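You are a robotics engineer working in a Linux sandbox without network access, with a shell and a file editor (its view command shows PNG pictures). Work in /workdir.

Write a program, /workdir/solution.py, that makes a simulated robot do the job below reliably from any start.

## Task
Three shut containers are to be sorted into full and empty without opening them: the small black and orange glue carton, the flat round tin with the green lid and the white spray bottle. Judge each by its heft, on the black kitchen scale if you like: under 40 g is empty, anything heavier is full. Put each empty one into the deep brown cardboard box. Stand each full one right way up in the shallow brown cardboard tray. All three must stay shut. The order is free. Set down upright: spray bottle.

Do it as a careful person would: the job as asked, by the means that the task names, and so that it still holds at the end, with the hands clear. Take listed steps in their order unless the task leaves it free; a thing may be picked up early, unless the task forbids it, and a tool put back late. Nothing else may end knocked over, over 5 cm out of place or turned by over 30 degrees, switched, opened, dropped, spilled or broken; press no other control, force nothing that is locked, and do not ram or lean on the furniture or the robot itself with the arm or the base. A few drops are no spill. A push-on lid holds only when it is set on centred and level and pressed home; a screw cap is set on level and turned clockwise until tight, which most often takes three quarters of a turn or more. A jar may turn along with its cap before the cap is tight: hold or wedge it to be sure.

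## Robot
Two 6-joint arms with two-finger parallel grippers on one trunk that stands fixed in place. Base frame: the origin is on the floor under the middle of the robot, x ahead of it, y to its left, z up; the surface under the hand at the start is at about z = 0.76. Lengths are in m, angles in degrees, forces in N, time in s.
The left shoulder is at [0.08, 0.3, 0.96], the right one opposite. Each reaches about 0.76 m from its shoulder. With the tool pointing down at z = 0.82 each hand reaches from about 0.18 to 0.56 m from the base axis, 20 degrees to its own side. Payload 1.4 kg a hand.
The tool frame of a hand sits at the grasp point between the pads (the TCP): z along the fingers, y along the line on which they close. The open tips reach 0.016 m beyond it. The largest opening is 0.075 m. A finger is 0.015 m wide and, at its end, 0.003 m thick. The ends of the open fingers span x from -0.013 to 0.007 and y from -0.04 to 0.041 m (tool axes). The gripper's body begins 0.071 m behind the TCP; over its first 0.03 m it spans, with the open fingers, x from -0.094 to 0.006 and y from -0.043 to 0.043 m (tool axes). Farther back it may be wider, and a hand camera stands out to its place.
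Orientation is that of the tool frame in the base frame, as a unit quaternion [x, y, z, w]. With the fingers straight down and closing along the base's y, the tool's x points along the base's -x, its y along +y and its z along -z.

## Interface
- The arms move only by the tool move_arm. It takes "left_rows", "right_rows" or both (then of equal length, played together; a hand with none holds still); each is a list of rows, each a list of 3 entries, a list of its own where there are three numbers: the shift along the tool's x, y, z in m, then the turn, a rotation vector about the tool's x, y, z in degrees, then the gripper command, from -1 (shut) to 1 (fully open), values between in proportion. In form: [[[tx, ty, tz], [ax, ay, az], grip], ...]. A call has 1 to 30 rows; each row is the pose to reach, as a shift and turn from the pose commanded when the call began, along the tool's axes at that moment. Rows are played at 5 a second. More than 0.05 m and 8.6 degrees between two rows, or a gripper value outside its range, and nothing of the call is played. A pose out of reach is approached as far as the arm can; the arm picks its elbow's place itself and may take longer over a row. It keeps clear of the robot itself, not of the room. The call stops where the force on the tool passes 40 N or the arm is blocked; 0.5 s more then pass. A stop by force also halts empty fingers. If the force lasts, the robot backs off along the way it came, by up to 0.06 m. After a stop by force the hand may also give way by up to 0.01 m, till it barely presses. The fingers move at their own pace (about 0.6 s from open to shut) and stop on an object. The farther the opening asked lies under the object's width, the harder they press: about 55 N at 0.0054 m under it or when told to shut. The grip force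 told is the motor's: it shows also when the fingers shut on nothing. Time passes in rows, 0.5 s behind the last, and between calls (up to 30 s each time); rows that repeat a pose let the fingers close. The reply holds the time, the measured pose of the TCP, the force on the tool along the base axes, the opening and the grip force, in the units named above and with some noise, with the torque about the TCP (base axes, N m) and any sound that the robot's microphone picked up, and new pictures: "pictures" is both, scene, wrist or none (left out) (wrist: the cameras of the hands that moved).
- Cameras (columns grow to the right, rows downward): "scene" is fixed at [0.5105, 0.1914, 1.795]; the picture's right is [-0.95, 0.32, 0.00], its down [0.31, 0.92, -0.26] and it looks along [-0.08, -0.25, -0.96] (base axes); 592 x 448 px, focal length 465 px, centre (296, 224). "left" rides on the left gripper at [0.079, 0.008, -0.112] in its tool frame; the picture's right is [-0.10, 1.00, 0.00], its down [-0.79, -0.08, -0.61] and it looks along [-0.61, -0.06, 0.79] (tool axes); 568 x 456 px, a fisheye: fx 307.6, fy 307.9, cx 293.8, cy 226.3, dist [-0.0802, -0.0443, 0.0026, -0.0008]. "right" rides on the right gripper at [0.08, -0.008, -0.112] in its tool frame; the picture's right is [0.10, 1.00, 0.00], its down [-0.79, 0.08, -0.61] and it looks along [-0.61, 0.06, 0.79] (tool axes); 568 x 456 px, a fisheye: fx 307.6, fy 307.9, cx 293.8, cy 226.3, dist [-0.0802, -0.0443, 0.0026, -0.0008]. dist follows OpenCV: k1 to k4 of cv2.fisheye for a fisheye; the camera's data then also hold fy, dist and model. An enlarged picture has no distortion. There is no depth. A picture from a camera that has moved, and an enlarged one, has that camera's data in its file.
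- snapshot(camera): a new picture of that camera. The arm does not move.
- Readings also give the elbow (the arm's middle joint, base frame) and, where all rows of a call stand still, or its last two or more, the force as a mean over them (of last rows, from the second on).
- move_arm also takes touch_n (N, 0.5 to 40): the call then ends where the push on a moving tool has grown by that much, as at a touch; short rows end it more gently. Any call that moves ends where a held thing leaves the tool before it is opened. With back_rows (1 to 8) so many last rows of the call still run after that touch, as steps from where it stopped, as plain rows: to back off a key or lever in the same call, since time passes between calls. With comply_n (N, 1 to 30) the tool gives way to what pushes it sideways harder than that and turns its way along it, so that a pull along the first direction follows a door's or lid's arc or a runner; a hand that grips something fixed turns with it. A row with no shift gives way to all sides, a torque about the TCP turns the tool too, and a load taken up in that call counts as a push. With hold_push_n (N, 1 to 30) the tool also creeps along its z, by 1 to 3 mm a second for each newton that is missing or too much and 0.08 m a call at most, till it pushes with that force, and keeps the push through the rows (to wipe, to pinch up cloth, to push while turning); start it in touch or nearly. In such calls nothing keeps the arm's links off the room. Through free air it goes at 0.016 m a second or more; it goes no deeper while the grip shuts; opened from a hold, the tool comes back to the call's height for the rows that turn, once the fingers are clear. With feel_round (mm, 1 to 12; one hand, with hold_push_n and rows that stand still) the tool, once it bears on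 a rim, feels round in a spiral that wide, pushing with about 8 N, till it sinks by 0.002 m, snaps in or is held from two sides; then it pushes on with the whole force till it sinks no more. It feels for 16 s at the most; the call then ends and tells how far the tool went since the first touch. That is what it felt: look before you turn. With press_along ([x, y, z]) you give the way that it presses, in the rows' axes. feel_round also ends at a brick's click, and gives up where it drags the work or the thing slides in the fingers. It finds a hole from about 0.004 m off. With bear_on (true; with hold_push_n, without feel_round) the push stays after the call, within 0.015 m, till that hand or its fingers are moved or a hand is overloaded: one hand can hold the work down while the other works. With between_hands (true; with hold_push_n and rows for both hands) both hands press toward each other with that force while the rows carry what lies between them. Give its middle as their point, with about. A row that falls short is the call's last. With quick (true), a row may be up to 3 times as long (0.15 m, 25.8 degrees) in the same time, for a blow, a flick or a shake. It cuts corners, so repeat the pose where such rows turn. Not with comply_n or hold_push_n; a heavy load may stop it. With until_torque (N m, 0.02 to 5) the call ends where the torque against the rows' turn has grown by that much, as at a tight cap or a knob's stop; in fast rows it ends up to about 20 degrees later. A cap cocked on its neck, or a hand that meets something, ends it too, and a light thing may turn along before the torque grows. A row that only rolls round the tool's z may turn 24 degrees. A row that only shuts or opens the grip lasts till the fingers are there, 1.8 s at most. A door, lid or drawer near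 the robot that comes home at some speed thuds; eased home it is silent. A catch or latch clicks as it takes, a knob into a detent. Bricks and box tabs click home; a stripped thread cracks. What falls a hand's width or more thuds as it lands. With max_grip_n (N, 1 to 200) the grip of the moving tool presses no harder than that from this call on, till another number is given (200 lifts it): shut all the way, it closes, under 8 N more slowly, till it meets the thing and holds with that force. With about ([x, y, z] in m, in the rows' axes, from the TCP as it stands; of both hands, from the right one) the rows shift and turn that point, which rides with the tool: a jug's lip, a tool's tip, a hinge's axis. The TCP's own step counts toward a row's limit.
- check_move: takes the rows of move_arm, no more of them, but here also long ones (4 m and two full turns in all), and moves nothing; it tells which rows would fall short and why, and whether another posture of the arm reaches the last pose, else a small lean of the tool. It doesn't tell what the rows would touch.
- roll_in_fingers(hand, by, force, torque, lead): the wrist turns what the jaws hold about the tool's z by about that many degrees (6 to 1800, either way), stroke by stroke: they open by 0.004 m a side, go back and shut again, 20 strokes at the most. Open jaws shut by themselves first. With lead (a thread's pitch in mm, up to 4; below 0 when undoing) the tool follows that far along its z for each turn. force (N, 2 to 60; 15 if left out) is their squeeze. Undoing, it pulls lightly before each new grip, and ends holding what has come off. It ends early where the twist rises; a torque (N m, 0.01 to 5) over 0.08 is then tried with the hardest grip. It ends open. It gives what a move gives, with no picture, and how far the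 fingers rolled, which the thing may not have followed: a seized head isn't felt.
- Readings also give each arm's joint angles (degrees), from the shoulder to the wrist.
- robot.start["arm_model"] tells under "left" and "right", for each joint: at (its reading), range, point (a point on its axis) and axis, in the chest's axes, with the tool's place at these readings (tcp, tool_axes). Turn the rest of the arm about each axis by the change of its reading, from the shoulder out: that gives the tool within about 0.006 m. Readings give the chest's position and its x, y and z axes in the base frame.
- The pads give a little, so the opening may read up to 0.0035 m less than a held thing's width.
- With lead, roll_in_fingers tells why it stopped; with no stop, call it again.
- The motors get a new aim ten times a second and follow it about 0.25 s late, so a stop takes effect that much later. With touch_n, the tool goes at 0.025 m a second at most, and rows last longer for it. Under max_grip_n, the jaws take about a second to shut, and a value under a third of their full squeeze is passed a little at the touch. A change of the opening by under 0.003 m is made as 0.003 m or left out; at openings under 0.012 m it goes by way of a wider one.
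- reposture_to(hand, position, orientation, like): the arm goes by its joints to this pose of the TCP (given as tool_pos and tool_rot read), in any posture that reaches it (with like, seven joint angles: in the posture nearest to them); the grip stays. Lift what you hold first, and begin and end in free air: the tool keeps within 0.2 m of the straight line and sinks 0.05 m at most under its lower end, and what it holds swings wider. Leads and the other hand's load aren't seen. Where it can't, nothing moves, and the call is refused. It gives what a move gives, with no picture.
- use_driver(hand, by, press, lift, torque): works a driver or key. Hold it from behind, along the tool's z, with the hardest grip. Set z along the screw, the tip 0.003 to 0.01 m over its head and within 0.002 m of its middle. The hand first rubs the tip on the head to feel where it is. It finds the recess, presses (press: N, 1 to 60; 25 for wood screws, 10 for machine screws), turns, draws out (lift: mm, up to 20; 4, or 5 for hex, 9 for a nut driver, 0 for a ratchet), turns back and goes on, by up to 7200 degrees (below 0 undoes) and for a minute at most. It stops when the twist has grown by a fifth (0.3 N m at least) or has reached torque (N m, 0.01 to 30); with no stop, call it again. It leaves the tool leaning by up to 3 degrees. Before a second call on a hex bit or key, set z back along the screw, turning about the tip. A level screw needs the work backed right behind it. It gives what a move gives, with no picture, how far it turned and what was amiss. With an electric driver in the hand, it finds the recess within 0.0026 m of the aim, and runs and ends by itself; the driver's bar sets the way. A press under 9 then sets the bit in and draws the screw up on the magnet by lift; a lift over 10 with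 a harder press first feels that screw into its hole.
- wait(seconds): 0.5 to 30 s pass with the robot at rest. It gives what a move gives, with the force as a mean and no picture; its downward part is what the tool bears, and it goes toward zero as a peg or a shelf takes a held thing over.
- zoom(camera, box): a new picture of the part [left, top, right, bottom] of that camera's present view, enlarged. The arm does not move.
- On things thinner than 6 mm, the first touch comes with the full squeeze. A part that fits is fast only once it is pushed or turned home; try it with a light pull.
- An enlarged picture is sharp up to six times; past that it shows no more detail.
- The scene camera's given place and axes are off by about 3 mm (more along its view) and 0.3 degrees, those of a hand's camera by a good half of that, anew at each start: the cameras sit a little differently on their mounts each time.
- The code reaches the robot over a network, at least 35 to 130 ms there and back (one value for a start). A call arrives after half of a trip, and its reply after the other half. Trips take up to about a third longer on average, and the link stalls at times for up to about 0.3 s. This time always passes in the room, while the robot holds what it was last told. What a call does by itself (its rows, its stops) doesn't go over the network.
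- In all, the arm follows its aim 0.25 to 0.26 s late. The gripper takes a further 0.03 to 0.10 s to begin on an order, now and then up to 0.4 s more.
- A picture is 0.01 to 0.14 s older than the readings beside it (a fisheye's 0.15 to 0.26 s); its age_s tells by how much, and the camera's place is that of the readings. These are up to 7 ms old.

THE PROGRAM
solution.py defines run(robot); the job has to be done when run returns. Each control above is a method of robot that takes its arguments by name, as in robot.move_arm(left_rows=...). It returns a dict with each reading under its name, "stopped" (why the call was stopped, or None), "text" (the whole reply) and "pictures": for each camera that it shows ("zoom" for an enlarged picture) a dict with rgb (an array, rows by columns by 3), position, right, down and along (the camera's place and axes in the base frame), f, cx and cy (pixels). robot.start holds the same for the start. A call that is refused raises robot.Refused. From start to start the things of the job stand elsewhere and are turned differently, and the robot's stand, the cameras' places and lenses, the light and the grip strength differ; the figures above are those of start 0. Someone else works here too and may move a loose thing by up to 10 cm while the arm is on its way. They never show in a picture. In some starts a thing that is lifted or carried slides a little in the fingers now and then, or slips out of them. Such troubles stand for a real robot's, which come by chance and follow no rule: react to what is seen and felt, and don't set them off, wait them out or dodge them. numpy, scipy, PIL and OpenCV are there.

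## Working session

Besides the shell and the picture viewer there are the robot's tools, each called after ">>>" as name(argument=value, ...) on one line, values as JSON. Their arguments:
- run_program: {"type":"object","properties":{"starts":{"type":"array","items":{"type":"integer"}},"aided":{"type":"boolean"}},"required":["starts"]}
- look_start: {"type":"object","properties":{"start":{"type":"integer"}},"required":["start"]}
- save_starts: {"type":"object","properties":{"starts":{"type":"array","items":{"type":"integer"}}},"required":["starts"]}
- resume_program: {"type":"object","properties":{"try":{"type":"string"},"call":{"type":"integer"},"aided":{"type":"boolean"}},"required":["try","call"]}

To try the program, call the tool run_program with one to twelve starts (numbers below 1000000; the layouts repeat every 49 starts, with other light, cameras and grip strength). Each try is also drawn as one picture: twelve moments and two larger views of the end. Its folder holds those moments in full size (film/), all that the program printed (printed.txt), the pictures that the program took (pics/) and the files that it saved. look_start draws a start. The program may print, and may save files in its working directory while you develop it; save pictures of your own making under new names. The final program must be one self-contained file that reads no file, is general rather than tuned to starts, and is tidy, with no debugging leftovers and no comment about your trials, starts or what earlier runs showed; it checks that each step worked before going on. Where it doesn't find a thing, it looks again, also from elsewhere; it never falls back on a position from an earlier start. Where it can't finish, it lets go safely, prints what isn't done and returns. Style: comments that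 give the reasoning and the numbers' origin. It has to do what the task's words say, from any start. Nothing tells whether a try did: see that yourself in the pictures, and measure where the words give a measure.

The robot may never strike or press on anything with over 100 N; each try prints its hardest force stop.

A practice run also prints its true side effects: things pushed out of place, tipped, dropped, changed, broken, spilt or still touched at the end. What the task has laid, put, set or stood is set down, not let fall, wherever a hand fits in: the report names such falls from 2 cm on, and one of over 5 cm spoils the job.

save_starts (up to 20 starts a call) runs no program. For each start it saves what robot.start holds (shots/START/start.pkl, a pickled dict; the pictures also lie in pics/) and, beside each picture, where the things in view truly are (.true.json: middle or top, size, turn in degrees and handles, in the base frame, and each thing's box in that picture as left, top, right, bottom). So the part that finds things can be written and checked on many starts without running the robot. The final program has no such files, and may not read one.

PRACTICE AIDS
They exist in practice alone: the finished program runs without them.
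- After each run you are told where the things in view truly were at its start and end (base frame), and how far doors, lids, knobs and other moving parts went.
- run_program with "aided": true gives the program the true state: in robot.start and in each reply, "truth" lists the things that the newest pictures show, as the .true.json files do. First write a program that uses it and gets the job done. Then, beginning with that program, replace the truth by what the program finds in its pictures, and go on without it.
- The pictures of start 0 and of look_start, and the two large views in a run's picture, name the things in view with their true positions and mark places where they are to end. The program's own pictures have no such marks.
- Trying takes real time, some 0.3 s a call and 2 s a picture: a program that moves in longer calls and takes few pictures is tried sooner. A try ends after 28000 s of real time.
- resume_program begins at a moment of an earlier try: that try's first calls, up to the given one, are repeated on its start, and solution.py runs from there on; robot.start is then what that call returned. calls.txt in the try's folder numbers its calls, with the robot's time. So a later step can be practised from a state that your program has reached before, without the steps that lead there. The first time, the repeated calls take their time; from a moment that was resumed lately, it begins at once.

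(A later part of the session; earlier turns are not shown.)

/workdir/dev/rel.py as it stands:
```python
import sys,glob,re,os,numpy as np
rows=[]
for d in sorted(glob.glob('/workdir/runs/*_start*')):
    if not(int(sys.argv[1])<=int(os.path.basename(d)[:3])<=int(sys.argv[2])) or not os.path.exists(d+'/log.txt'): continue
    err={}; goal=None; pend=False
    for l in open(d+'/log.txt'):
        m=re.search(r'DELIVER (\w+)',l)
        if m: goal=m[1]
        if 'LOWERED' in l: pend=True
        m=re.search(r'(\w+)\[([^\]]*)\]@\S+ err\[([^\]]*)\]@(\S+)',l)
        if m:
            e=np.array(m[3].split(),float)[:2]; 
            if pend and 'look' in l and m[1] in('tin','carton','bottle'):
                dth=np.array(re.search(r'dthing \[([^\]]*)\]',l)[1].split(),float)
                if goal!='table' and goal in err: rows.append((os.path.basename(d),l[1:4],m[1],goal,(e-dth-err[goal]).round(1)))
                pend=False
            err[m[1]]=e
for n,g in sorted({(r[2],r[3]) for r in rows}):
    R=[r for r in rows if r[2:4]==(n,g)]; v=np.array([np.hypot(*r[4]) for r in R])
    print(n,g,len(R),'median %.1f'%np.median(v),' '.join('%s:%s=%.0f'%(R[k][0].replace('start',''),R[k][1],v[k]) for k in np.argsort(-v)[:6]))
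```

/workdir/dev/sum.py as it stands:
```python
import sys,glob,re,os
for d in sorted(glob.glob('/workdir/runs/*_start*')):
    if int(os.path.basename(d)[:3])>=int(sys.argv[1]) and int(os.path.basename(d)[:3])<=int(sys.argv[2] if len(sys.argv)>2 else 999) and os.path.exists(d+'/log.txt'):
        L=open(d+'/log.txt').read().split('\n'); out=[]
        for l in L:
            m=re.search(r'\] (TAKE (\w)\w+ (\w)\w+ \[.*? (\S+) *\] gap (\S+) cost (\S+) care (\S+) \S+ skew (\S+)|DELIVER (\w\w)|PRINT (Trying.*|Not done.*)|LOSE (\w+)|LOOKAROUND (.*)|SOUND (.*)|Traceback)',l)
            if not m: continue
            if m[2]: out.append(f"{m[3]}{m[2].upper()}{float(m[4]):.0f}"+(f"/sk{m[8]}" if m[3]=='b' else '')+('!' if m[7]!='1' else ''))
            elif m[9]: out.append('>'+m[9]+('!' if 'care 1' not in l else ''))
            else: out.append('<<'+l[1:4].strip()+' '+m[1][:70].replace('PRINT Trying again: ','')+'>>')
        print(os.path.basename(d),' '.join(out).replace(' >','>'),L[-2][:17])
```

View /tmp/m.png

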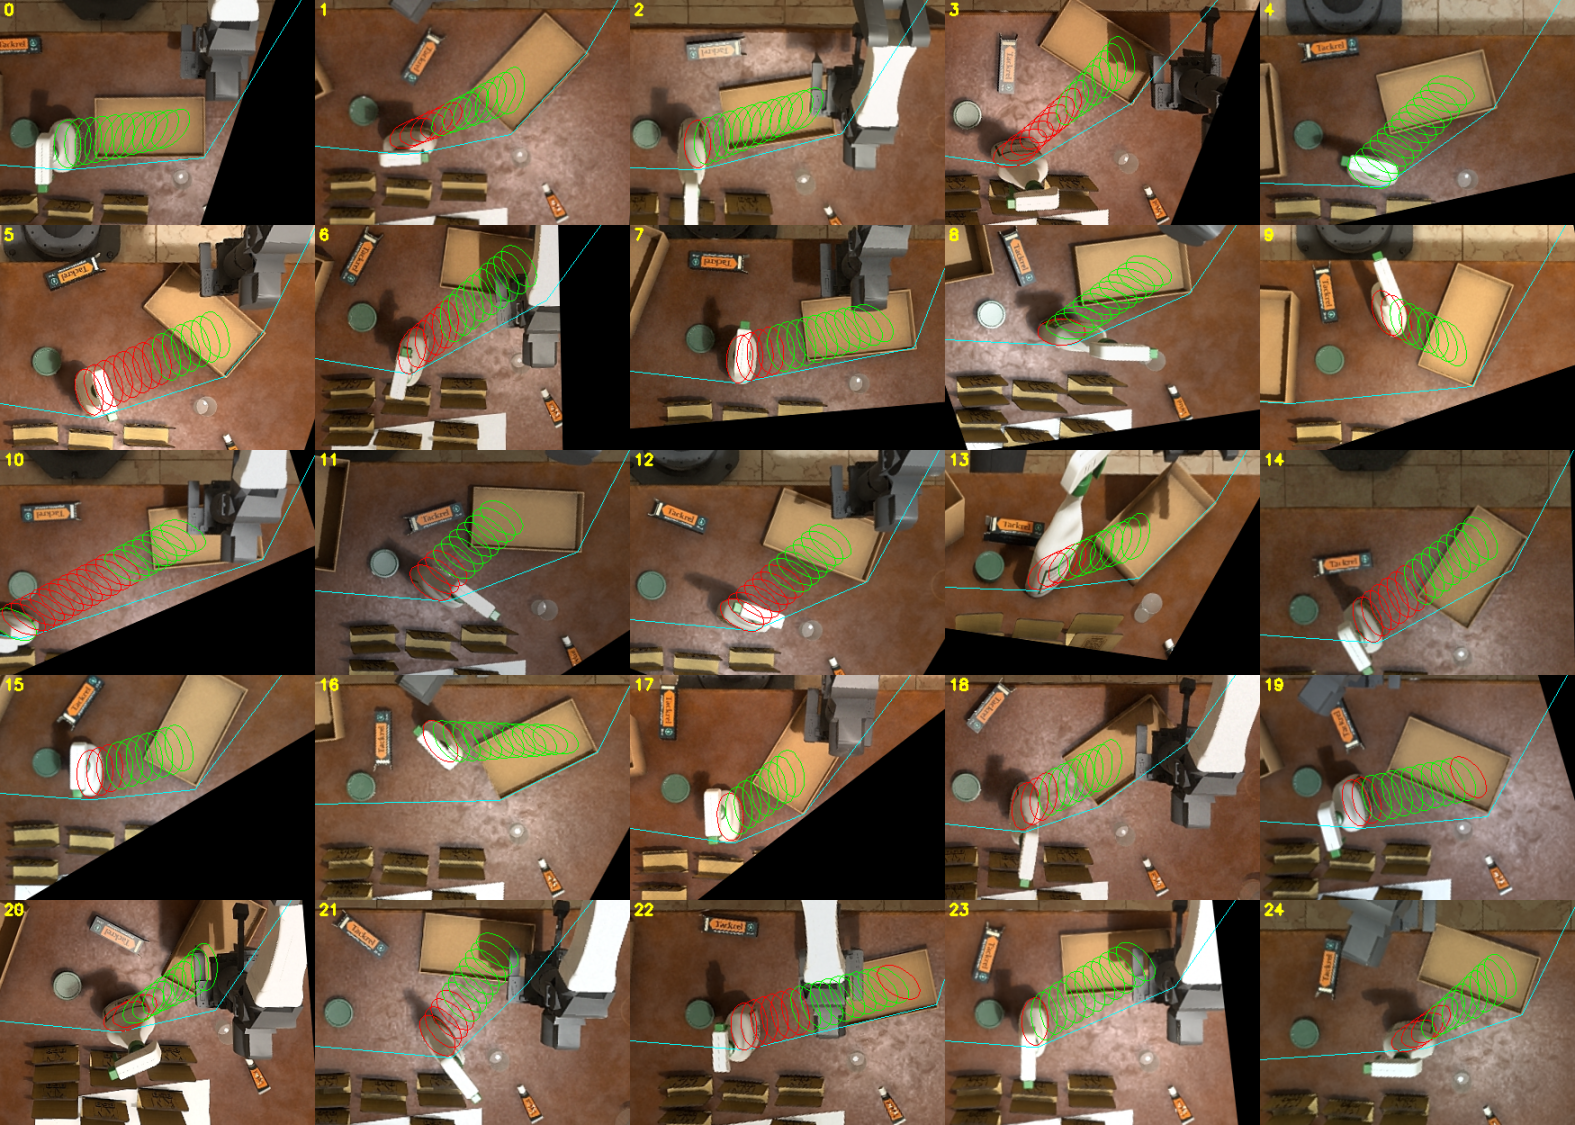

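View /tmp/m2.png

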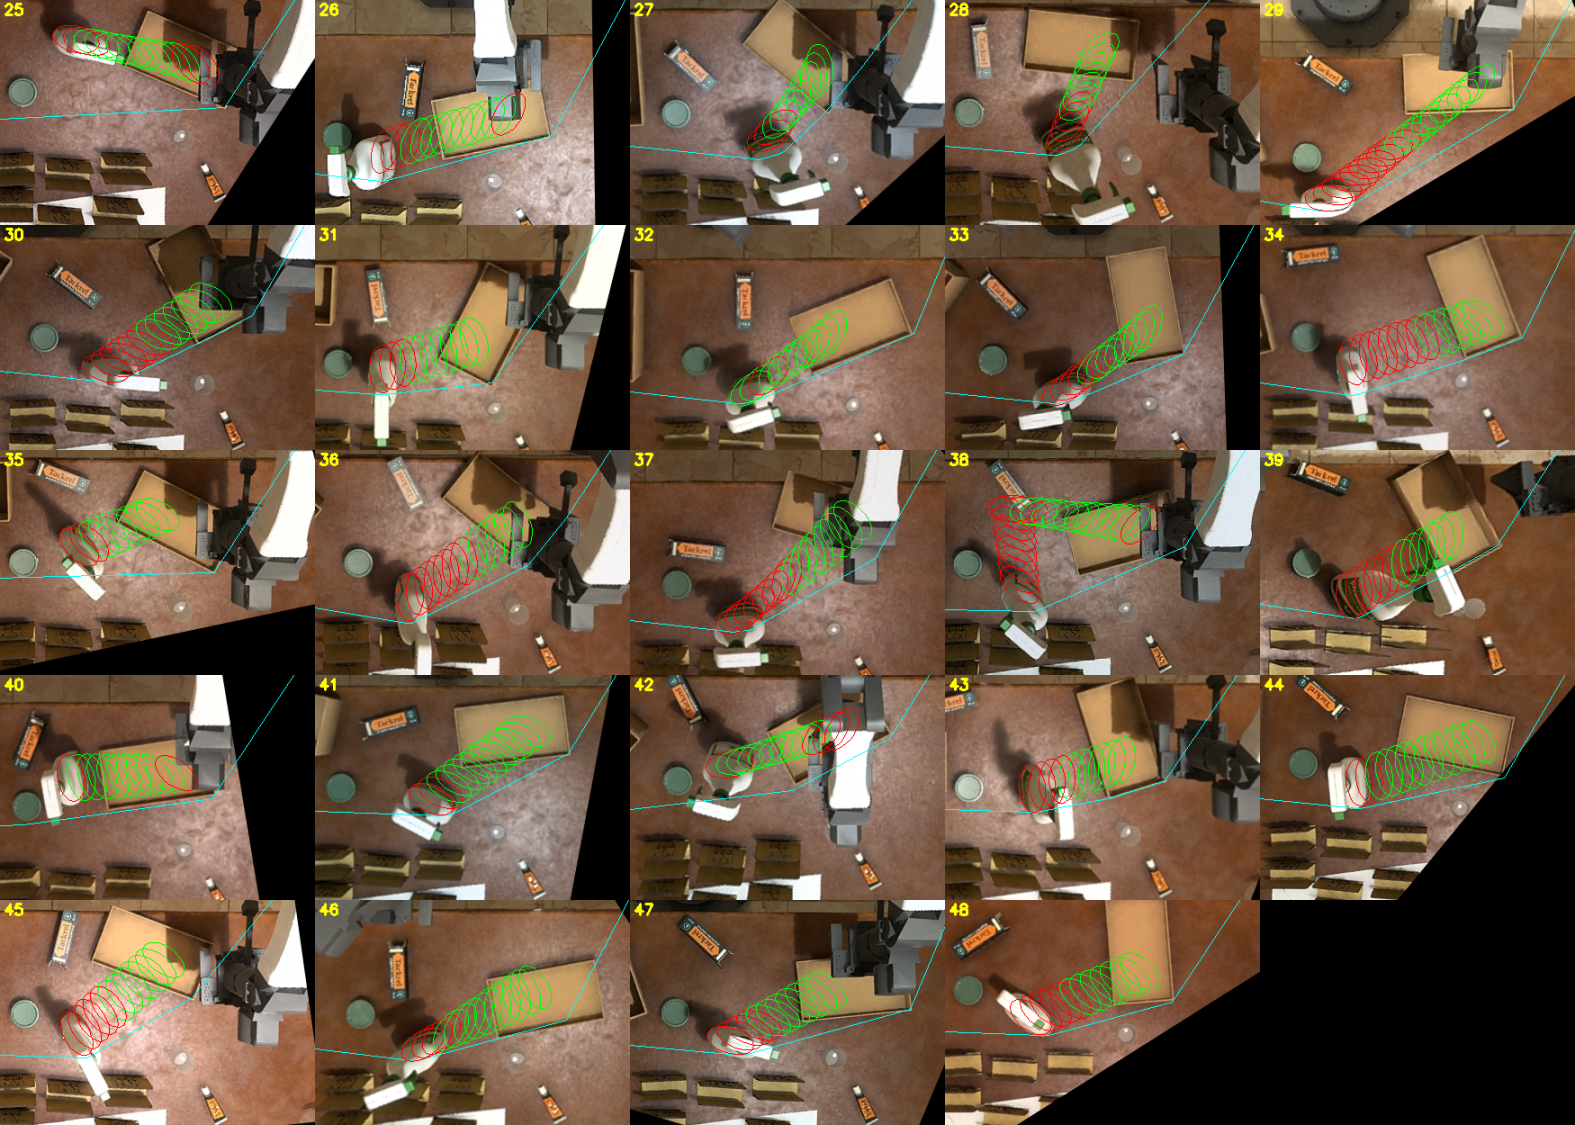

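>>> run_program(starts=[6,13,22,23,24,27,28,30,31,32,33,34], aided=true)

```text
start 6: the program ran to its end; ended at 541 s after 319 calls; force stops 0; side effects: needle tin tipped; picture: runs/030_start6/film.png
truly, at the start (base frame, m): glue box middle [0.364, -0.051, 0.773], turned -29.0 degrees; packing box middle [0.459, -0.215, 0.802], turned -22.0 degrees; needle tin middle [0.5, -0.05, 0.768], turned 90.0 degrees; carton lid top [0.384, 0.254, 0.764], turned -98.0 degrees; spray bottle middle [0.576, 0.067, 0.895], turned -13.0 degrees; box lid middle [0.384, 0.254, 0.772], turned -98.0 degrees; kitchen scale middle [0.43, -0.47, 0.769], turned -90.0 degrees; mixing cup middle [0.6, 0.3, 0.781], turned 90.0 degrees; slotted base middle [0.62, -0.31, 0.763], turned 94.0 degrees; kitchen scale tare button middle [0.344, -0.525, 0.779], slid to -0.0 (shut 0.0, open 0.002); spray bottle trigger middle [0.54, 0.075, 0.985], turned to -0.0 degrees (shut 0.0, open 20.0); tin lid middle [0.5, -0.05, 0.774], turned 90.0 degrees; glue cap middle [0.67, 0.356, 0.771], turned -144.0 degrees; glue box flap middle [0.32, -0.027, 0.777], turned to 90.0 degrees (shut 90.0, open 0.0); napkin holder middle [0.665, 0.175, 0.797], turned 88.0 degrees; glue tube middle [0.707, 0.375, 0.766], turned -144.0 degrees
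truly, at the end (base frame, m): glue box middle [0.453, -0.209, 0.777], turned -22.0 degrees; packing box middle [0.46, -0.211, 0.802], turned -23.0 degrees; needle tin middle [0.381, 0.204, 0.775], turned 110.0 degrees; carton lid top [0.384, 0.254, 0.764], turned -98.0 degrees; spray bottle middle [0.392, 0.295, 0.899], turned 38.0 degrees; spray bottle trigger middle [0.363, 0.273, 0.989], turned to -0.0 degrees (shut 0.0, open 20.0)
truly, parts that move: kitchen scale tare button slides from 0 (shut) to 2 (open) mm: -0 at the start, -0 to -0 on the way, -0 at the end; spray bottle trigger turns from 0 (shut) to 20 (open) degrees: -0 at the start, -0 to -0 on the way, -0 at the end; glue box flap turns from 90 (shut) to 0 (open) degrees: 90 at the start, 90 to 90 on the way, 90 at the end
calls 319 time 539.0 cpu 59

start 13: the program ran to its end; ended at 567 s after 325 calls; force stops 0; side effects: none; picture: runs/030_start13/film.png
truly, at the start (base frame, m): glue box middle [0.471, 0.004, 0.773], turned 84.0 degrees; packing box middle [0.483, -0.239, 0.802], turned -56.0 degrees; needle tin middle [0.55, -0.05, 0.768], turned 90.0 degrees; carton lid top [0.452, 0.32, 0.764], turned -45.0 degrees; spray bottle middle [0.568, 0.081, 0.895], turned -50.0 degrees; box lid middle [0.452, 0.32, 0.772], turned -45.0 degrees; kitchen scale middle [0.48, -0.47, 0.769], turned -90.0 degrees; kitchen scale tare button middle [0.394, -0.525, 0.779], slid to -0.0 (shut 0.0, open 0.002); spray bottle trigger middle [0.545, 0.109, 0.985], turned to -0.0 degrees (shut 0.0, open 20.0); mixing cup middle [0.65, 0.3, 0.781], turned 90.0 degrees; glue box flap middle [0.465, -0.046, 0.777], turned to 90.0 degrees (shut 90.0, open 0.0); slotted base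 middle [0.67, -0.31, 0.763], turned 94.0 degrees; tin lid middle [0.55, -0.05, 0.774], turned 90.0 degrees; glue cap middle [0.72, 0.356, 0.771], turned -144.0 degrees; napkin holder middle [0.715, 0.175, 0.797], turned 88.0 degrees; engraved panel middle [0.708, -0.473, 0.761], turned 96.0 degrees
truly, at the end (base frame, m): glue box middle [0.481, -0.235, 0.777], turned -56.0 degrees; packing box middle [0.483, -0.239, 0.802], turned -56.0 degrees; needle tin middle [0.485, 0.287, 0.771], turned 113.0 degrees; carton lid top [0.453, 0.32, 0.764], turned -46.0 degrees; spray bottle middle [0.418, 0.352, 0.899], turned 0.0 degrees; spray bottle trigger middle [0.381, 0.352, 0.989], turned to -0.0 degrees (shut 0.0, open 20.0)
truly, parts that move: kitchen scale tare button slides from 0 (shut) to 2 (open) mm: -0 at the start, -0 to -0 on the way, -0 at the end; spray bottle trigger turns from 0 (shut) to 20 (open) degrees: -0 at the start, -0 to -0 on the way, -0 at the end; glue box flap turns from 90 (shut) to 0 (open) degrees: 90 at the start, 90 to 90 on the way, 90 at the end
calls 325 time 564.9 cpu 66

start 22: the program ran to its end; ended at 419 s after 246 calls; force stops 0; side effects: none; picture: runs/030_start22/film.png
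truly, at the start (base frame, m): glue box middle [0.354, 0.062, 0.773], turned 84.0 degrees; packing box middle [0.454, -0.222, 0.802], turned -5.0 degrees; needle tin middle [0.55, 0.0, 0.768], turned 90.0 degrees; carton lid top [0.493, 0.398, 0.764], turned -78.0 degrees; spray bottle middle [0.578, 0.103, 0.895], turned 1.0 degrees; box lid middle [0.493, 0.398, 0.772], turned -78.0 degrees; kitchen scale middle [0.48, -0.42, 0.769], turned -90.0 degrees; kitchen scale tare button middle [0.394, -0.475, 0.779], slid to -0.0 (shut 0.0, open 0.002); spray bottle trigger middle [0.542, 0.103, 0.985], turned to -0.0 degrees (shut 0.0, open 20.0); mixing cup middle [0.65, 0.35, 0.781], turned 90.0 degrees; slotted base middle [0.67, -0.26, 0.763], turned 94.0 degrees; glue box flap middle [0.348, 0.012, 0.777], turned to 90.0 degrees (shut 90.0, open 0.0); napkin holder middle [0.715, 0.225, 0.797], turned 88.0 degrees; tin lid middle [0.55, 0.0, 0.774], turned 90.0 degrees; engraved panel middle [0.708, -0.423, 0.761], turned 96.0 degrees; glue cap middle [0.72, 0.406, 0.771], turned -144.0 degrees
truly, at the end (base frame, m): glue box middle [0.444, -0.223, 0.777], turned -4.0 degrees; packing box middle [0.454, -0.222, 0.802], turned -5.0 degrees; spray bottle middle [0.483, 0.442, 0.899], turned 58.0 degrees; spray bottle trigger middle [0.464, 0.411, 0.989], turned to -0.0 degrees (shut 0.0, open 20.0)
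truly, parts that move: kitchen scale tare button slides from 0 (shut) to 2 (open) mm: -0 at the start, -0 to -0 on the way, -0 at the end; spray bottle trigger turns from 0 (shut) to 20 (open) degrees: -0 at the start, -0 to -0 on the way, -0 at the end; glue box flap turns from 90 (shut) to 0 (open) degrees: 90 at the start, 90 to 90 on the way, 90 at the end
calls 246 time 417.7 cpu 36

start 23: the program ran to its end; ended at 356 s after 219 calls; force stops 0; side effects: none; picture: runs/030_start23/film.png
truly, at the start (base frame, m): glue box middle [0.414, -0.053, 0.773], turned -16.0 degrees; packing box middle [0.453, -0.265, 0.802], turned 4.0 degrees; needle tin middle [0.55, -0.05, 0.768], turned 90.0 degrees; carton lid top [0.434, 0.234, 0.764], turned 94.0 degrees; spray bottle middle [0.573, 0.05, 0.895], turned 180.0 degrees; box lid middle [0.434, 0.234, 0.772], turned 94.0 degrees; kitchen scale middle [0.48, -0.47, 0.769], turned -90.0 degrees; kitchen scale tare button middle [0.394, -0.525, 0.779], slid to -0.0 (shut 0.0, open 0.002); mixing cup middle [0.65, 0.3, 0.781], turned 90.0 degrees; glue box flap middle [0.366, -0.039, 0.777], turned to 90.0 degrees (shut 90.0, open 0.0); slotted base middle [0.67, -0.31, 0.763], turned 94.0 degrees; tin lid middle [0.55, -0.05, 0.774], turned 90.0 degrees; spray bottle trigger middle [0.609, 0.05, 0.985], turned to -0.0 degrees (shut 0.0, open 20.0); glue cap middle [0.72, 0.356, 0.771], turned -144.0 degrees; napkin holder middle [0.715, 0.175, 0.797], turned 88.0 degrees; engraved panel middle [0.708, -0.473, 0.761], turned 96.0 degrees
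truly, at the end (base frame, m): glue box middle [0.445, -0.267, 0.777], turned 5.0 degrees; packing box middle [0.453, -0.265, 0.802], turned 4.0 degrees; needle tin middle [0.435, 0.192, 0.771], turned 94.0 degrees; carton lid top [0.435, 0.234, 0.764], turned 94.0 degrees; spray bottle middle [0.43, 0.28, 0.899], turned 138.0 degrees
truly, parts that move: kitchen scale tare button slides from 0 (shut) to 2 (open) mm: -0 at the start, -0 to -0 on the way, -0 at the end; glue box flap turns from 90 (shut) to 0 (open) degrees: 90 at the start, 90 to 90 on the way, 90 at the end; spray bottle trigger turns from 0 (shut) to 20 (open) degrees: -0 at the start, -0 to -0 on the way, -0 at the end
calls 219 time 356.2 cpu 33

start 24: the program ran to its end; ended at 385 s after 236 calls; force stops 0; side effects: none; picture: runs/030_start24/film.png
truly, at the start (base frame, m): glue box middle [0.456, 0.005, 0.773], turned 171.0 degrees; packing box middle [0.539, -0.262, 0.802], turned -172.0 degrees; needle tin middle [0.6, -0.05, 0.768], turned 90.0 degrees; carton lid top [0.454, 0.337, 0.764], turned -108.0 degrees; spray bottle middle [0.602, 0.189, 0.895], turned 88.0 degrees; kitchen scale middle [0.53, -0.47, 0.769], turned -90.0 degrees; kitchen scale tare button middle [0.444, -0.525, 0.779], slid to -0.0 (shut 0.0, open 0.002); glue box flap middle [0.506, -0.002, 0.777], turned to 90.0 degrees (shut 90.0, open 0.0); tin lid middle [0.6, -0.05, 0.774], turned 90.0 degrees; spray bottle trigger middle [0.601, 0.152, 0.985], turned to -0.0 degrees (shut 0.0, open 20.0); slotted base middle [0.72, -0.31, 0.763], turned 94.0 degrees; box lid middle [0.454, 0.337, 0.772], turned -108.0 degrees; engraved panel middle [0.758, -0.473, 0.761], turned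 96.0 degrees; napkin holder middle [0.765, -0.075, 0.797], turned 93.0 degrees
truly, at the end (base frame, m): glue box middle [0.515, -0.269, 0.777], turned -173.0 degrees; packing box middle [0.539, -0.265, 0.802], turned -173.0 degrees; needle tin middle [0.438, 0.292, 0.771], turned 118.0 degrees; carton lid top [0.455, 0.337, 0.764], turned -108.0 degrees; spray bottle middle [0.475, 0.383, 0.899], turned -153.0 degrees
truly, parts that move: kitchen scale tare button slides from 0 (shut) to 2 (open) mm: -0 at the start, -0 to -0 on the way, -0 at the end; glue box flap turns from 90 (shut) to 0 (open) degrees: 90 at the start, 90 to 90 on the way, 90 at the end; spray bottle trigger turns from 0 (shut) to 20 (open) degrees: -0 at the start, -0 to -0 on the way, -0 at the end
calls 236 time 384.8 cpu 37

start 27: the program ran to its end; ended at 365 s after 223 calls; force stops 0; side effects: none; picture: runs/030_start27/film.png
truly, at the start (base frame, m): glue box middle [0.444, -0.018, 0.773], turned 47.0 degrees; packing box middle [0.443, -0.188, 0.802], turned 4.0 degrees; needle tin middle [0.55, -0.05, 0.768], turned 90.0 degrees; carton lid top [0.42, 0.233, 0.764], turned 51.0 degrees; spray bottle middle [0.62, 0.157, 0.895], turned -73.0 degrees; box lid middle [0.42, 0.233, 0.772], turned 51.0 degrees; kitchen scale middle [0.48, -0.47, 0.769], turned -90.0 degrees; kitchen scale tare button middle [0.394, -0.525, 0.779], slid to -0.0 (shut 0.0, open 0.002); spray bottle trigger middle [0.61, 0.192, 0.985], turned to -0.0 degrees (shut 0.0, open 20.0); glue box flap middle [0.41, -0.055, 0.777], turned to 90.0 degrees (shut 90.0, open 0.0); mixing cup middle [0.65, 0.3, 0.781], turned 90.0 degrees; slotted base middle [0.67, -0.31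, 0.763], turned 94.0 degrees; tin lid middle [0.55, -0.05, 0.774], turned 90.0 degrees; glue cap middle [0.72, 0.356, 0.771], turned -144.0 degrees; napkin holder middle [0.715, 0.175, 0.797], turned 88.0 degrees; engraved panel middle [0.708, -0.473, 0.761], turned 96.0 degrees
truly, at the end (base frame, m): glue box middle [0.428, -0.189, 0.777], turned 4.0 degrees; packing box middle [0.443, -0.188, 0.802], turned 4.0 degrees; carton lid top [0.42, 0.233, 0.764], turned 51.0 degrees; spray bottle middle [0.443, 0.271, 0.899], turned 4.0 degrees; spray bottle trigger middle [0.406, 0.268, 0.989], turned to -0.0 degrees (shut 0.0, open 20.0)
truly, parts that move: kitchen scale tare button slides from 0 (shut) to 2 (open) mm: -0 at the start, -0 to -0 on the way, -0 at the end; spray bottle trigger turns from 0 (shut) to 20 (open) degrees: -0 at the start, -0 to -0 on the way, -0 at the end; glue box flap turns from 90 (shut) to 0 (open) degrees: 90 at the start, 90 to 90 on the way, 90 at the end
calls 223 time 364.3 cpu 34

start 28: the program ran to its end; ended at 365 s after 229 calls; force stops 0; side effects: none; picture: runs/030_start28/film.png
truly, at the start (base frame, m): glue box middle [0.406, -0.072, 0.773], turned 6.0 degrees; packing box middle [0.413, -0.247, 0.802], turned 0.0 degrees; needle tin middle [0.55, -0.1, 0.768], turned 90.0 degrees; carton lid top [0.398, 0.147, 0.764], turned -96.0 degrees; spray bottle middle [0.609, 0.115, 0.895], turned -68.0 degrees; box lid middle [0.398, 0.147, 0.772], turned -96.0 degrees; glue box flap middle [0.356, -0.078, 0.777], turned to 90.0 degrees (shut 90.0, open 0.0); kitchen scale middle [0.48, -0.52, 0.769], turned -90.0 degrees; spray bottle trigger middle [0.595, 0.149, 0.985],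 turned to -0.0 degrees (shut 0.0, open 20.0); tin lid middle [0.55, -0.1, 0.774], turned 90.0 degrees; mixing cup middle [0.65, 0.25, 0.781], turned 90.0 degrees; kitchen scale tare button middle [0.394, -0.575, 0.779], slid to -0.0 (shut 0.0, open 0.002); slotted base middle [0.67, -0.36, 0.763], turned 94.0 degrees; glue cap middle [0.72, 0.306, 0.771], turned -144.0 degrees; napkin holder middle [0.715, -0.125, 0.797], turned 93.0 degrees; napkin holder middle [0.715, 0.125, 0.797], turned 88.0 degrees
truly, at the end (base frame, m): glue box middle [0.404, -0.247, 0.777], turned 0.0 degrees; packing box middle [0.413, -0.247, 0.802], turned 0.0 degrees; needle tin middle [0.391, 0.088, 0.771], turned 114.0 degrees; carton lid top [0.398, 0.147, 0.764], turned -96.0 degrees; spray bottle middle [0.402, 0.198, 0.899], turned -51.0 degrees
truly, parts that move: glue box flap turns from 90 (shut) to 0 (open) degrees: 90 at the start, 90 to 90 on the way, 90 at the end; spray bottle trigger turns from 0 (shut) to 20 (open) degrees: -0 at the start, -0 to -0 on the way, -0 at the end; kitchen scale tare button slides from 0 (shut) to 2 (open) mm: -0 at the start, -0 to -0 on the way, -0 at the end
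calls 229 time 364.0 cpu 42

start 30: the program ran to its end; ended at 432 s after 309 calls; force stops 0; side effects: holder was pushed out of place; holder was pushed out of place; picture: runs/030_start30/film.png
truly, at the start (base frame, m): glue box middle [0.43, 0.016, 0.773], turned 53.0 degrees; packing box middle [0.446, -0.239, 0.802], turned 146.0 degrees; needle tin middle [0.55, -0.05, 0.768], turned 90.0 degrees; carton lid top [0.423, 0.296, 0.764], turned 27.0 degrees; spray bottle middle [0.619, 0.089, 0.895], turned -94.0 degrees; box lid middle [0.423, 0.296, 0.772], turned 27.0 degrees; kitchen scale middle [0.48, -0.47, 0.769], turned -90.0 degrees; kitchen scale tare button middle [0.394, -0.525, 0.779], slid to -0.0 (shut 0.0, open 0.002); mixing cup middle [0.65, 0.3, 0.781], turned 90.0 degrees; glue box flap middle [0.4, -0.025, 0.777], turned to 90.0 degrees (shut 90.0, open 0.0); slotted base middle [0.67, -0.31, 0.763], turned 94.0 degrees; spray bottle trigger middle [0.622, 0.126, 0.985], turned to -0.0 degrees (shut 0.0, open 20.0); tin lid middle [0.55, -0.05, 0.774], turned 90.0 degrees; glue cap middle [0.72, 0.356, 0.771], turned -144.0 degrees; napkin holder middle [0.715, 0.175, 0.797], turned 88.0 degrees; engraved panel middle [0.708, -0.473, 0.761], turned 96.0 degrees
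truly, at the end (base frame, m): glue box middle [0.441, -0.234, 0.777], turned -34.0 degrees; packing box middle [0.446, -0.239, 0.802], turned 146.0 degrees; needle tin middle [0.345, 0.259, 0.776], turned 116.0 degrees; carton lid top [0.424, 0.295, 0.764], turned 27.0 degrees; spray bottle middle [0.47, 0.323, 0.899], turned -123.0 degrees
truly, parts that move: kitchen scale tare button slides from 0 (shut) to 2 (open) mm: -0 at the start, -0 to -0 on the way, -0 at the end; glue box flap turns from 90 (shut) to 0 (open) degrees: 90 at the start, 90 to 90 on the way, 90 at the end; spray bottle trigger turns from 0 (shut) to 20 (open) degrees: -0 at the start, -0 to -0 on the way, -0 at the end
calls 309 time 431.7 cpu 32

start 31: the program ran to its end; ended at 430 s after 249 calls; force stops 0; side effects: none; picture: runs/030_start31/film.png
truly, at the start (base frame, m): glue box middle [0.455, -0.011, 0.773], turned -172.0 degrees; packing box middle [0.435, -0.222, 0.802], turned -93.0 degrees; needle tin middle [0.6, -0.1, 0.768], turned 90.0 degrees; carton lid top [0.511, 0.238, 0.764], turned 153.0 degrees; spray bottle middle [0.623, 0.0, 0.895], turned 180.0 degrees; box lid middle [0.511, 0.238, 0.772], turned 153.0 degrees; kitchen scale middle [0.53, -0.52, 0.769], turned -90.0 degrees; kitchen scale tare button middle [0.444, -0.575, 0.779], slid to -0.0 (shut 0.0, open 0.002); tin lid middle [0.6, -0.1, 0.774], turned 90.0 degrees; mixing cup middle [0.7, 0.25, 0.781], turned 90.0 degrees; glue box flap middle [0.505, -0.004, 0.777], turned to 90.0 degrees (shut 90.0, open 0.0); slotted base middle [0.72, -0.36, 0.763], turned 94.0 degrees; glue cap middle [0.77, 0.306, 0.771], turned -144.0 degrees; spray bottle trigger middle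 [0.659, 0.0, 0.985], turned to -0.0 degrees (shut 0.0, open 20.0); napkin holder middle [0.765, -0.125, 0.797], turned 93.0 degrees; napkin holder middle [0.765, 0.125, 0.797], turned 88.0 degrees
truly, at the end (base frame, m): glue box middle [0.432, -0.251, 0.777], turned -92.0 degrees; packing box middle [0.435, -0.222, 0.802], turned -93.0 degrees; carton lid top [0.511, 0.238, 0.764], turned 153.0 degrees; spray bottle middle [0.564, 0.209, 0.899], turned -163.0 degrees
truly, parts that move: kitchen scale tare button slides from 0 (shut) to 2 (open) mm: -0 at the start, -0 to -0 on the way, -0 at the end; glue box flap turns from 90 (shut) to 0 (open) degrees: 90 at the start, 90 to 90 on the way, 90 at the end; spray bottle trigger turns from 0 (shut) to 20 (open) degrees: -0 at the start, -0 to -0 on the way, -0 at the end
calls 249 time 429.1 cpu 44

start 32: the program ran to its end; ended at 426 s after 257 calls; force stops 0; side effects: none; picture: runs/030_start32/film.png
truly, at the start (base frame, m): glue box middle [0.464, 0.106, 0.773], turned 0.0 degrees; packing box middle [0.513, -0.184, 0.802], turned -1.0 degrees; needle tin middle [0.6, 0.0, 0.768], turned 90.0 degrees; carton lid top [0.522, 0.344, 0.764], turned -69.0 degrees; spray bottle middle [0.662, 0.122, 0.895], turned -72.0 degrees; kitchen scale tare button middle [0.444, -0.475, 0.779], slid to -0.0 (shut 0.0, open 0.002); kitchen scale middle [0.53, -0.42, 0.769], turned -90.0 degrees; glue box flap middle [0.414, 0.106, 0.777], turned to 90.0 degrees (shut 90.0, open 0.0); slotted base middle [0.72, -0.26, 0.763], turned 94.0 degrees; tin lid middle [0.6, 0.0, 0.774], turned 90.0 degrees; engraved panel middle [0.758, -0.423, 0.761], turned 96.0 degrees; spray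 bottle trigger middle [0.651, 0.157, 0.985], turned to -0.0 degrees (shut 0.0, open 20.0); box lid middle [0.522, 0.344, 0.772], turned -69.0 degrees; plain panel middle [0.748, -0.547, 0.761], turned 85.0 degrees
truly, at the end (base frame, m): glue box middle [0.51, -0.184, 0.777], turned -1.0 degrees; packing box middle [0.513, -0.184, 0.802], turned -1.0 degrees; carton lid top [0.522, 0.344, 0.764], turned -69.0 degrees; spray bottle middle [0.503, 0.402, 0.899], turned -10.0 degrees; spray bottle trigger middle [0.467, 0.408, 0.989], turned to -0.0 degrees (shut 0.0, open 20.0)
truly, parts that move: kitchen scale tare button slides from 0 (shut) to 2 (open) mm: -0 at the start, -0 to -0 on the way, -0 at the end; glue box flap turns from 90 (shut) to 0 (open) degrees: 90 at the start, 90 to 90 on the way, 90 at the end; spray bottle trigger turns from 0 (shut) to 20 (open) degrees: -0 at the start, -0 to -0 on the way, -0 at the end
calls 257 time 426.1 cpu 40

start 33: the program ran to its end; ended at 496 s after 311 calls; force stops 0; side effects: none; picture: runs/030_start33/film.png
truly, at the start (base frame, m): glue box middle [0.452, -0.029, 0.773], turned 44.0 degrees; packing box middle [0.472, -0.224, 0.802], turned 143.0 degrees; needle tin middle [0.6, -0.05, 0.768], turned 90.0 degrees; carton lid top [0.479, 0.291, 0.764], turned -170.0 degrees; spray bottle middle [0.665, 0.117, 0.895], turned -80.0 degrees; kitchen scale middle [0.53, -0.47, 0.769], turned -90.0 degrees; kitchen scale tare button middle [0.444, -0.525, 0.779], slid to -0.0 (shut 0.0, open 0.002); glue box flap middle [0.416, -0.065, 0.777], turned to 90.0 degrees (shut 90.0, open 0.0); tin lid middle [0.6, -0.05, 0.774], turned 90.0 degrees; slotted base middle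 [0.72, -0.31, 0.763], turned 94.0 degrees; box lid middle [0.479, 0.291, 0.772], turned -170.0 degrees; engraved panel middle [0.758, -0.473, 0.761], turned 96.0 degrees; spray bottle trigger middle [0.658, 0.154, 0.985], turned to -0.0 degrees (shut 0.0, open 20.0); napkin holder middle [0.765, -0.075, 0.797], turned 93.0 degrees
truly, at the end (base frame, m): glue box middle [0.525, -0.198, 0.777], turned -36.0 degrees; packing box middle [0.555, -0.217, 0.802], turned 144.0 degrees; carton lid top [0.48, 0.292, 0.764], turned -170.0 degrees; spray bottle middle [0.537, 0.301, 0.899], turned -22.0 degrees
truly, parts that move: kitchen scale tare button slides from 0 (shut) to 2 (open) mm: -0 at the start, -0 to -0 on the way, -0 at the end; glue box flap turns from 90 (shut) to 0 (open) degrees: 90 at the start, 90 to 90 on the way, 90 at the end; spray bottle trigger turns from 0 (shut) to 20 (open) degrees: -0 at the start, -0 to -0 on the way, -0 at the end
calls 311 time 493.7 cpu 63

start 34: the program ran to its end; ended at 437 s after 254 calls; force stops 0; side effects: none; picture: runs/030_start34/film.png
truly, at the start (base frame, m): glue box middle [0.368, -0.038, 0.773], turned 96.0 degrees; packing box middle [0.538, -0.244, 0.802], turned 103.0 degrees; needle tin middle [0.55, -0.05, 0.768], turned 90.0 degrees; carton lid top [0.461, 0.326, 0.764], turned 21.0 degrees; spray bottle middle [0.624, 0.05, 0.895], turned -170.0 degrees; kitchen scale middle [0.48, -0.47, 0.769], turned -90.0 degrees; glue box flap middle [0.374, -0.088, 0.777], turned to 90.0 degrees (shut 90.0, open 0.0); kitchen scale tare button middle [0.394, -0.525, 0.779], slid to -0.0 (shut 0.0, open 0.002); slotted base middle [0.67, -0.31, 0.763], turned 94.0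 degrees; tin lid middle [0.55, -0.05, 0.774], turned 90.0 degrees; engraved panel middle [0.708, -0.473, 0.761], turned 96.0 degrees; box lid middle [0.461, 0.326, 0.772], turned 21.0 degrees; napkin holder middle [0.715, -0.075, 0.797], turned 93.0 degrees; spray bottle trigger middle [0.661, 0.057, 0.985], turned to -0.0 degrees (shut 0.0, open 20.0); plain panel middle [0.698, -0.597, 0.761], turned 85.0 degrees
truly, at the end (base frame, m): glue box middle [0.534, -0.238, 0.777], turned -77.0 degrees; packing box middle [0.538, -0.244, 0.802], turned 103.0 degrees; needle tin middle [0.397, 0.302, 0.771], turned 170.0 degrees; carton lid top [0.461, 0.326, 0.764], turned 21.0 degrees; spray bottle middle [0.507, 0.329, 0.899], turned -130.0 degrees
truly, parts that move: glue box flap turns from 90 (shut) to 0 (open) degrees: 90 at the start, 90 to 90 on the way, 90 at the end; kitchen scale tare button slides from 0 (shut) to 2 (open) mm: -0 at the start, -0 to -0 on the way, -0 at the end; spray bottle trigger turns from 0 (shut) to 20 (open) degrees: -0 at the start, -0 to -0 on the way, -0 at the end
calls 254 time 435.6 cpu 42
```

```bash
cd /workdir; python3 dev/sum.py 30 | cut -c1-420; python3 dev/rel.py 30 30
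```

```text
030_start13 cL10 <<44 LOSE carton>> <<44 the carton isn't where it was.>> <<51 LOOKAROUND ['carton']>> tR25>sc <<67 SOUND heard: thud>> <<68 the tin has slipped out.>> <<68 LOSE tin>> tR25>sc tR25>ta tL31>tr bL60/sk0 <<186 the bottle has slipped out.>> <<186 LOSE bottle>> bL60/sk0>tr cR30>sc cR10>bo [325 564.9 c 66] 
030_start22 cR0>sc cR0>bo tR38>sc tR25>ta tL25>tr bL60/sk0>tr [246 417.7 c 36] 
030_start23 cR0>sc cR0>bo tR45>sc tR38>tr bL60/sk-180>tr [219 356.2 c 33] 
030_start24 cR20>sc cR20>bo tR31>sc tR25>ta tL25>tr bL60/sk-152>tr [236 384.8 c 37] 
030_start27 cR10>sc cR10>bo tR18>sc tR25>tr bL60/sk10>tr [223 364.3 c 34] 
030_start28 cR10>sc cR10>bo tR18>sc tR18>tr bL60/sk10>tr <<227 LOSE bottle>> [229 364.0 c 42] 
030_start30 cR10>sc cR10>bo tR25>sc tR45>tr>tr <<144 LOSE tin>> <<144 the tin isn't where it was.>> bR88/sk170>tr>tr <<241 LOSE tray>>>tr [309 431.7 c 32] 
030_start31 cR20>sc>sc cR20>bo tR31>sc tR25>ta tL25>tr bL75/sk-180>tr [249 429.1 c 44] 
030_start32 cR40>sc>sc cR10>bo tR38>sc tR25>ta tL25>tr bL88/sk20>tr [257 426.1 c 40] 
030_start33 cR10>sc <<51 LOSE box>>>sc cR20>bo tR31>sc tR25>ta <<154 the tin has slipped out.>> <<154 LOSE tin>> tR25>ta tL25>tr <<202 the tin has slipped out.>> <<202 LOSE tin>> tL25>tr bL88/sk20>tr [311 493.7 c 63] 
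030_start34 cR10>sc cR10 <<68 LOSE carton>> <<68 the carton isn't where it was.>> cR10>bo bL60/sk-180>tr tR45>sc tR25>ta tL31>tr>tr [254 435.6 c 42] 
030_start6 cR-10 <<45 LOSE carton>> <<45 the carton isn't where it was.>> cR10>sc cR0>bo tR25>sc <<119 SOUND heard: thud>> <<120 the tin has slipped out.>> <<120 LOSE tin>> tR10>sc tR25>tr <<169 the tin has slipped out.>> <<169 LOSE tin>> tR31>tr <<188 SOUND heard: thud>> <<189 the tin has slipped out.>> <<189 LOSE tin>> <<195 LOOKAROUND ['tin']>> tR10>ta tL25>tr bL60/sk0>tr <<317 LOSE bottle>> [319 539.0 c 59] 
bottle tray 13 median 5.2 030_34:166=20 030_27:218=11 030_33:303=10 030_30:152=9 030_23:215=7 030_13:261=6
carton box 12 median 2.6 030_27: 91=7 030_31: 97=6 030_34: 94=3 030_22: 88=3 030_32: 96=3 030_23: 87=3
carton scale 12 median 2.1 030_32: 65=5 030_24: 59=5 030_13:287=3 030_33: 68=3 030_28: 62=2 030_22: 60=2
tin scale 12 median 3.2 030_34:192=6 030_28:122=4 030_23:118=4 030_24:118=4 030_27:125=3 030_13:100=3
tin tray 11 median 1.3 030_23:149=5 030_6:244=5 030_13:160=5 030_27:156=4 030_22:166=3 030_32:179=1
```

```bash
cd /workdir; grep -v creep runs/030_start30/log.txt | awk -F'[][ ]+' '$2>=122' | grep -v sightings| cut -c1-190; grep "tray\[" runs/030_start30/log.txt | head -1
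```

```text
[122 225.9 c 26] look right tin dpose [ 0.3 -0.5  0.4 -0.   0. ] dthing [-0.5  0.7] box:1.00/0.25 scale:0.98/0.58 tin:1.00/1.00 tin[ 480.4 -471.1  778. ]@-45 err[-0.6 -2.1  0. ]@-0
[123 228.0 c 26]    go right [ 472.6 -467.9  857.3  -22.2   45. ] miss [ 0.1 -1.  -1.4 -0.1 -0. ] load 0.0 heft -0.2 gap 75.1
[124 230.2 c 26]    go right [ 472.6 -467.9  827.3  -22.2   45. ] miss [-0.8  0.6 -1.7 -0.  -0. ] load 0.0 heft -0.3 gap 75.1
[125 230.2 c 26] look right tin dpose [-0.2 -0.3  0.4 -0.  -0.1] dthing [ 0.5 -0.2] box:1.00/0.26 scale:0.99/0.70 tin:1.00/1.00 tin[ 481.  -471.3  778. ]@-45 err[-0.  -2.3  0. ]@-0
[126 232.3 c 26]    go right [ 473.1 -468.1  827.3  -22.2   45. ] miss [-0.6 -0.1  0.3  0.1 -0.3] load 0.0 heft 0.6 gap 75.1
[127 234.5 c 26]    go right [ 473.1 -468.1  797.3  -22.2   45. ] miss [-0.6 -0.  -1.3  0.  -0.3] load 0.0 heft 0.2 gap 75.1
[128 236.5 c 26]    shut gap 65.6 [ 471.8 -468.1  795.   -22.2   44.9]
[129 238.3 c 26]    go right [ 471.8 -468.1  807.   -22.2   44.9] miss [-3.1  0.4 -4.4 -0.2 -0.9] load 0.0 heft 0.6 gap 65.6
[129 238.3 c 26] DELIVER tray [357.1 253.2 781.   50.3  44.9] height 108 care 1 bottle
[132 248.4 c 26] survey tray:0.79/0.70 box:0.80/1.00 scale:0.83/0.79 bottle:0.88/1.00 carton:0.94/1.00 tin:0.00/0.00
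[132 248.4 c 26]       tin[362.  257.  869.5]@27 err[7.  1.  3.5]@0
[133 248.4 c 27] look right tray dpose [ 1.3  0.8 -5.1  0.1 -0.8] dthing [-10.6  -4.3] tray:0.74/0.85 bottle:0.89/0.16 tin:0.04/0.67 tray[415.  288.3 760. ]@26 err[-8.  -7.7  0. ]@-1
[133 248.4 c 27] DELIVER tray [346.  249.8 781.   49.6  44.9] height 52 care 1 bottle
[135 251.0 c 27] survey tray:0.66/0.74 box:0.80/1.00 scale:0.85/0.79 bottle:0.88/1.00 carton:0.94/1.00 tin:0.00/0.00
[135 251.0 c 27]       tray[415.  288.3 760. ]@26 err[-8.  -7.7  0. ]@-1
[135 251.0 c 27]       tin[350.1 250.5 800.1]@26 err[7.1 2.5 0.1]@0
[136 251.0 c 27] look right tray dpose [-0.3 -0.1 -7.4  0.1  1.1] dthing [0.3 1.7] tray:0.70/0.65 bottle:0.87/0.17 tin:0.57/0.62 tray[415.3 290.  760. ]@27 err[-7.7 -6.   0. ]@-0
[136 251.0 c 27] SETDOWN [346.6 251.1 781.   49.9  44.9] at [343.4 243.  809.7  49.6  43.7]
[137 253.4 c 27]    go right [346.6 251.1 809.7  49.9  44.9] miss [-0.3 -1.5 -1.2  0.1 -0.2] load 0.0 heft 0.1 gap 65.6
[139 257.2 c 27]    go right [346.6 251.1 793.   49.9  44.9] miss [ 1.5  2.5  4.  -0.2  0.5] load 0.0 heft 0.2 gap 65.6
[140 260.0 c 27]    go right [346.6 251.1 776.   49.9  44.9] miss [0.4 1.5 5.  0.2 0.5] load 0.0 heft -0.2 gap 65.6
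[140 260.0 c 27] LOWERED 0.0
[143 265.9 c 27]    go right [346.5 253.3 841.2  50.1  45.5] miss [ 0.  -1.3 -4.8  0.1 -0.7] load 0.0 heft 0.5 gap 75.1
[144 265.9 c 28] LOSE tin
[144 265.9 c 28] PRINT Trying again: the tin isn't where it was.
[149 278.6 c 28] survey tray:0.58/1.00 box:0.80/1.00 scale:0.85/0.79 bottle:0.89/1.00 carton:0.94/1.00 tin:0.81/1.00
[149 278.6 c 28]       tray[415.3 290.  760. ]@27 err[-7.7 -6.   0. ]@-0
[149 278.6 c 28]       tin[346.6 258.3 764. ]@0 err[ 1.6 -1.7  1. ]@0
[149 278.6 c 28] TAKE right bottle [ 619.2   81.5 1001.6   75.    88. ] gap 0.075 cost 1.4 care 1 bottle skew 170
[152 287.8 c 29] look right bottle dpose [ 2.   2.3  9.2 -0.2 -0.1] dthing [1.8 4.3] bottle:0.86/0.55 bottle[621.2  86.9 760. ]@-95 err[2.4 0.9 0. ]@-1
[153 289.7 c 29]    go right [ 601.6   13.4 1004.2   75.1   88. ] miss [-1.2 -0.1 -2.  -0.1 -0.1] load 0.0 heft -0.2 gap 75.1
[154 291.9 c 29]    go right [ 611.3   49.7 1002.9   75.1   88. ] miss [-0.  -1.3  0.5 -0.1 -0. ] load 0.0 heft 0.0 gap 75.1
[155 291.9 c 29] look right bottle dpose [ 0.   0.5  0.7 -0.   0. ] dthing [-0.2 -0.6] bottle:0.92/0.58 bottle[621.   86.3 760. ]@-95 err[2.2 0.3 0. ]@-1
[156 293.6 c 29]    go right [ 611.3   49.  1002.9   75.4   88. ] miss [-0.2 -0.8  0.8  0.   0.1] load 0.0 heft -0.1 gap 75.1
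[157 295.8 c 29]    go right [ 620.7   85.2 1001.6   75.4   88. ] miss [-0.3 -0.8  0.9  0.1  0. ] load 0.0 heft -0.0 gap 75.1
[158 297.6 c 29]    shut gap 24.0 [ 620.4   86.6 1001.3   74.9   87.6]
[159 299.6 c 29]    go right [ 620.4   86.6 1013.3   74.9   87.6] miss [  0.4  -0.8 -10.9   0.1  -0.8] load 0.0 heft 0.4 gap 24.0
[167 306.1 c 29] PRINT The bottle weighs about 748 g.
[167 306.1 c 29] DELIVER tray [ 456.1  306.5 1005.3   56.7   87.6] height 52 care 1 bottle
[197 329.6 c 30] survey tray:0.66/1.00 box:0.80/1.00 scale:0.82/0.79 bottle:0.38/0.54 carton:0.94/1.00 tin:0.50/0.18
[197 329.6 c 30]       tray[762.9  -8.4 760. ]@88 err[ 339.9 -304.4    0. ]@61
[197 329.6 c 30]       bottle[460.1 312.6 806.2]@-124 err[10.7  7.2  3.2]@-1
[197 329.6 c 30] DELIVER tray [ 754.7  -71.8 1005.3   28.1   87.6] height 52 care 1 bottle
[241 366.5 c 31] LOSE tray
[243 366.5 c 31] survey box:0.90/0.41 scale:0.84/0.79 bottle:0.17/0.22 carton:0.00/0.00 tin:0.87/1.00 tray:0.80/0.99
[243 366.5 c 31]       bottle[761.8 -68.1 811.3]@-152 err[14.4 -4.6  7.3]@-1
[243 366.5 c 31]       tray[426.9 291.8 760. ]@27 err[ 3.9 -4.2  0. ]@-0
[243 366.5 c 31] DELIVER tray [ 467.7  308.3 1005.3   56.7   87.6] height 52 care 1 bottle
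[287 403.4 c 32] survey box:0.80/1.00 scale:0.84/0.79 bottle:0.25/0.55 carton:0.94/1.00 tin:0.00/0.00 tray:0.73/0.47
[287 403.4 c 32]       bottle[471.7 314.5 806. ]@-123 err[12.3  8.1 15. ]@-1
[287 403.4 c 32] SETDOWN [ 467.7  308.3 1005.3   56.7   87.6] at [ 467.8  308.6 1047.2   56.8   88.1]
[288 404.5 c 32]    go right [ 467.7  308.3 1047.2   56.7   87.6] miss [ 0.6 -0.9  0.3  0.1 -0.2] load 7.3 heft 7.9 gap 23.8
[290 406.1 c 32]    go right [ 467.7  308.3 1025.3   56.7   87.6] miss [ 0.8  0.4 -0.2  0.2  0. ] load 7.3 heft 7.7 gap 23.8
[297 411.9 c 32] LOWERED 15.1
[303 420.0 c 32]    go right [ 427.9  246.8 1024.5   56.5   91.1] miss [ 0.1  0.1 -3.9 -0.1 -0.6] load 0.0 heft 0.3 gap 58.9
[304 420.0 c 32] look right bottle dpose [-0.4 -0.5 -3.7 -0.  -0.2] dthing [3.5 2.5] bottle:0.78/0.56 bottle[476.1 318.1 764. ]@-123 err[ 7.7 -2.4  0. ]@-0
[309 431.7 c 32] survey box:0.83/1.00 scale:0.83/0.79 bottle:0.62/1.00 carton:0.94/1.00 tin:0.87/1.00 tray:0.77/0.87
[309 431.7 c 32]       bottle[476.1 318.1 764. ]@-123 err[ 7.7 -2.4  0. ]@-0
[309 431.7 c 32] PRINT All three are sorted.
[309 431.7 c 32] END
[ 21  15.2 c  7]       tray[425.6 292.6 760. ]@27 err[ 2.6 -3.4  0. ]@0
```

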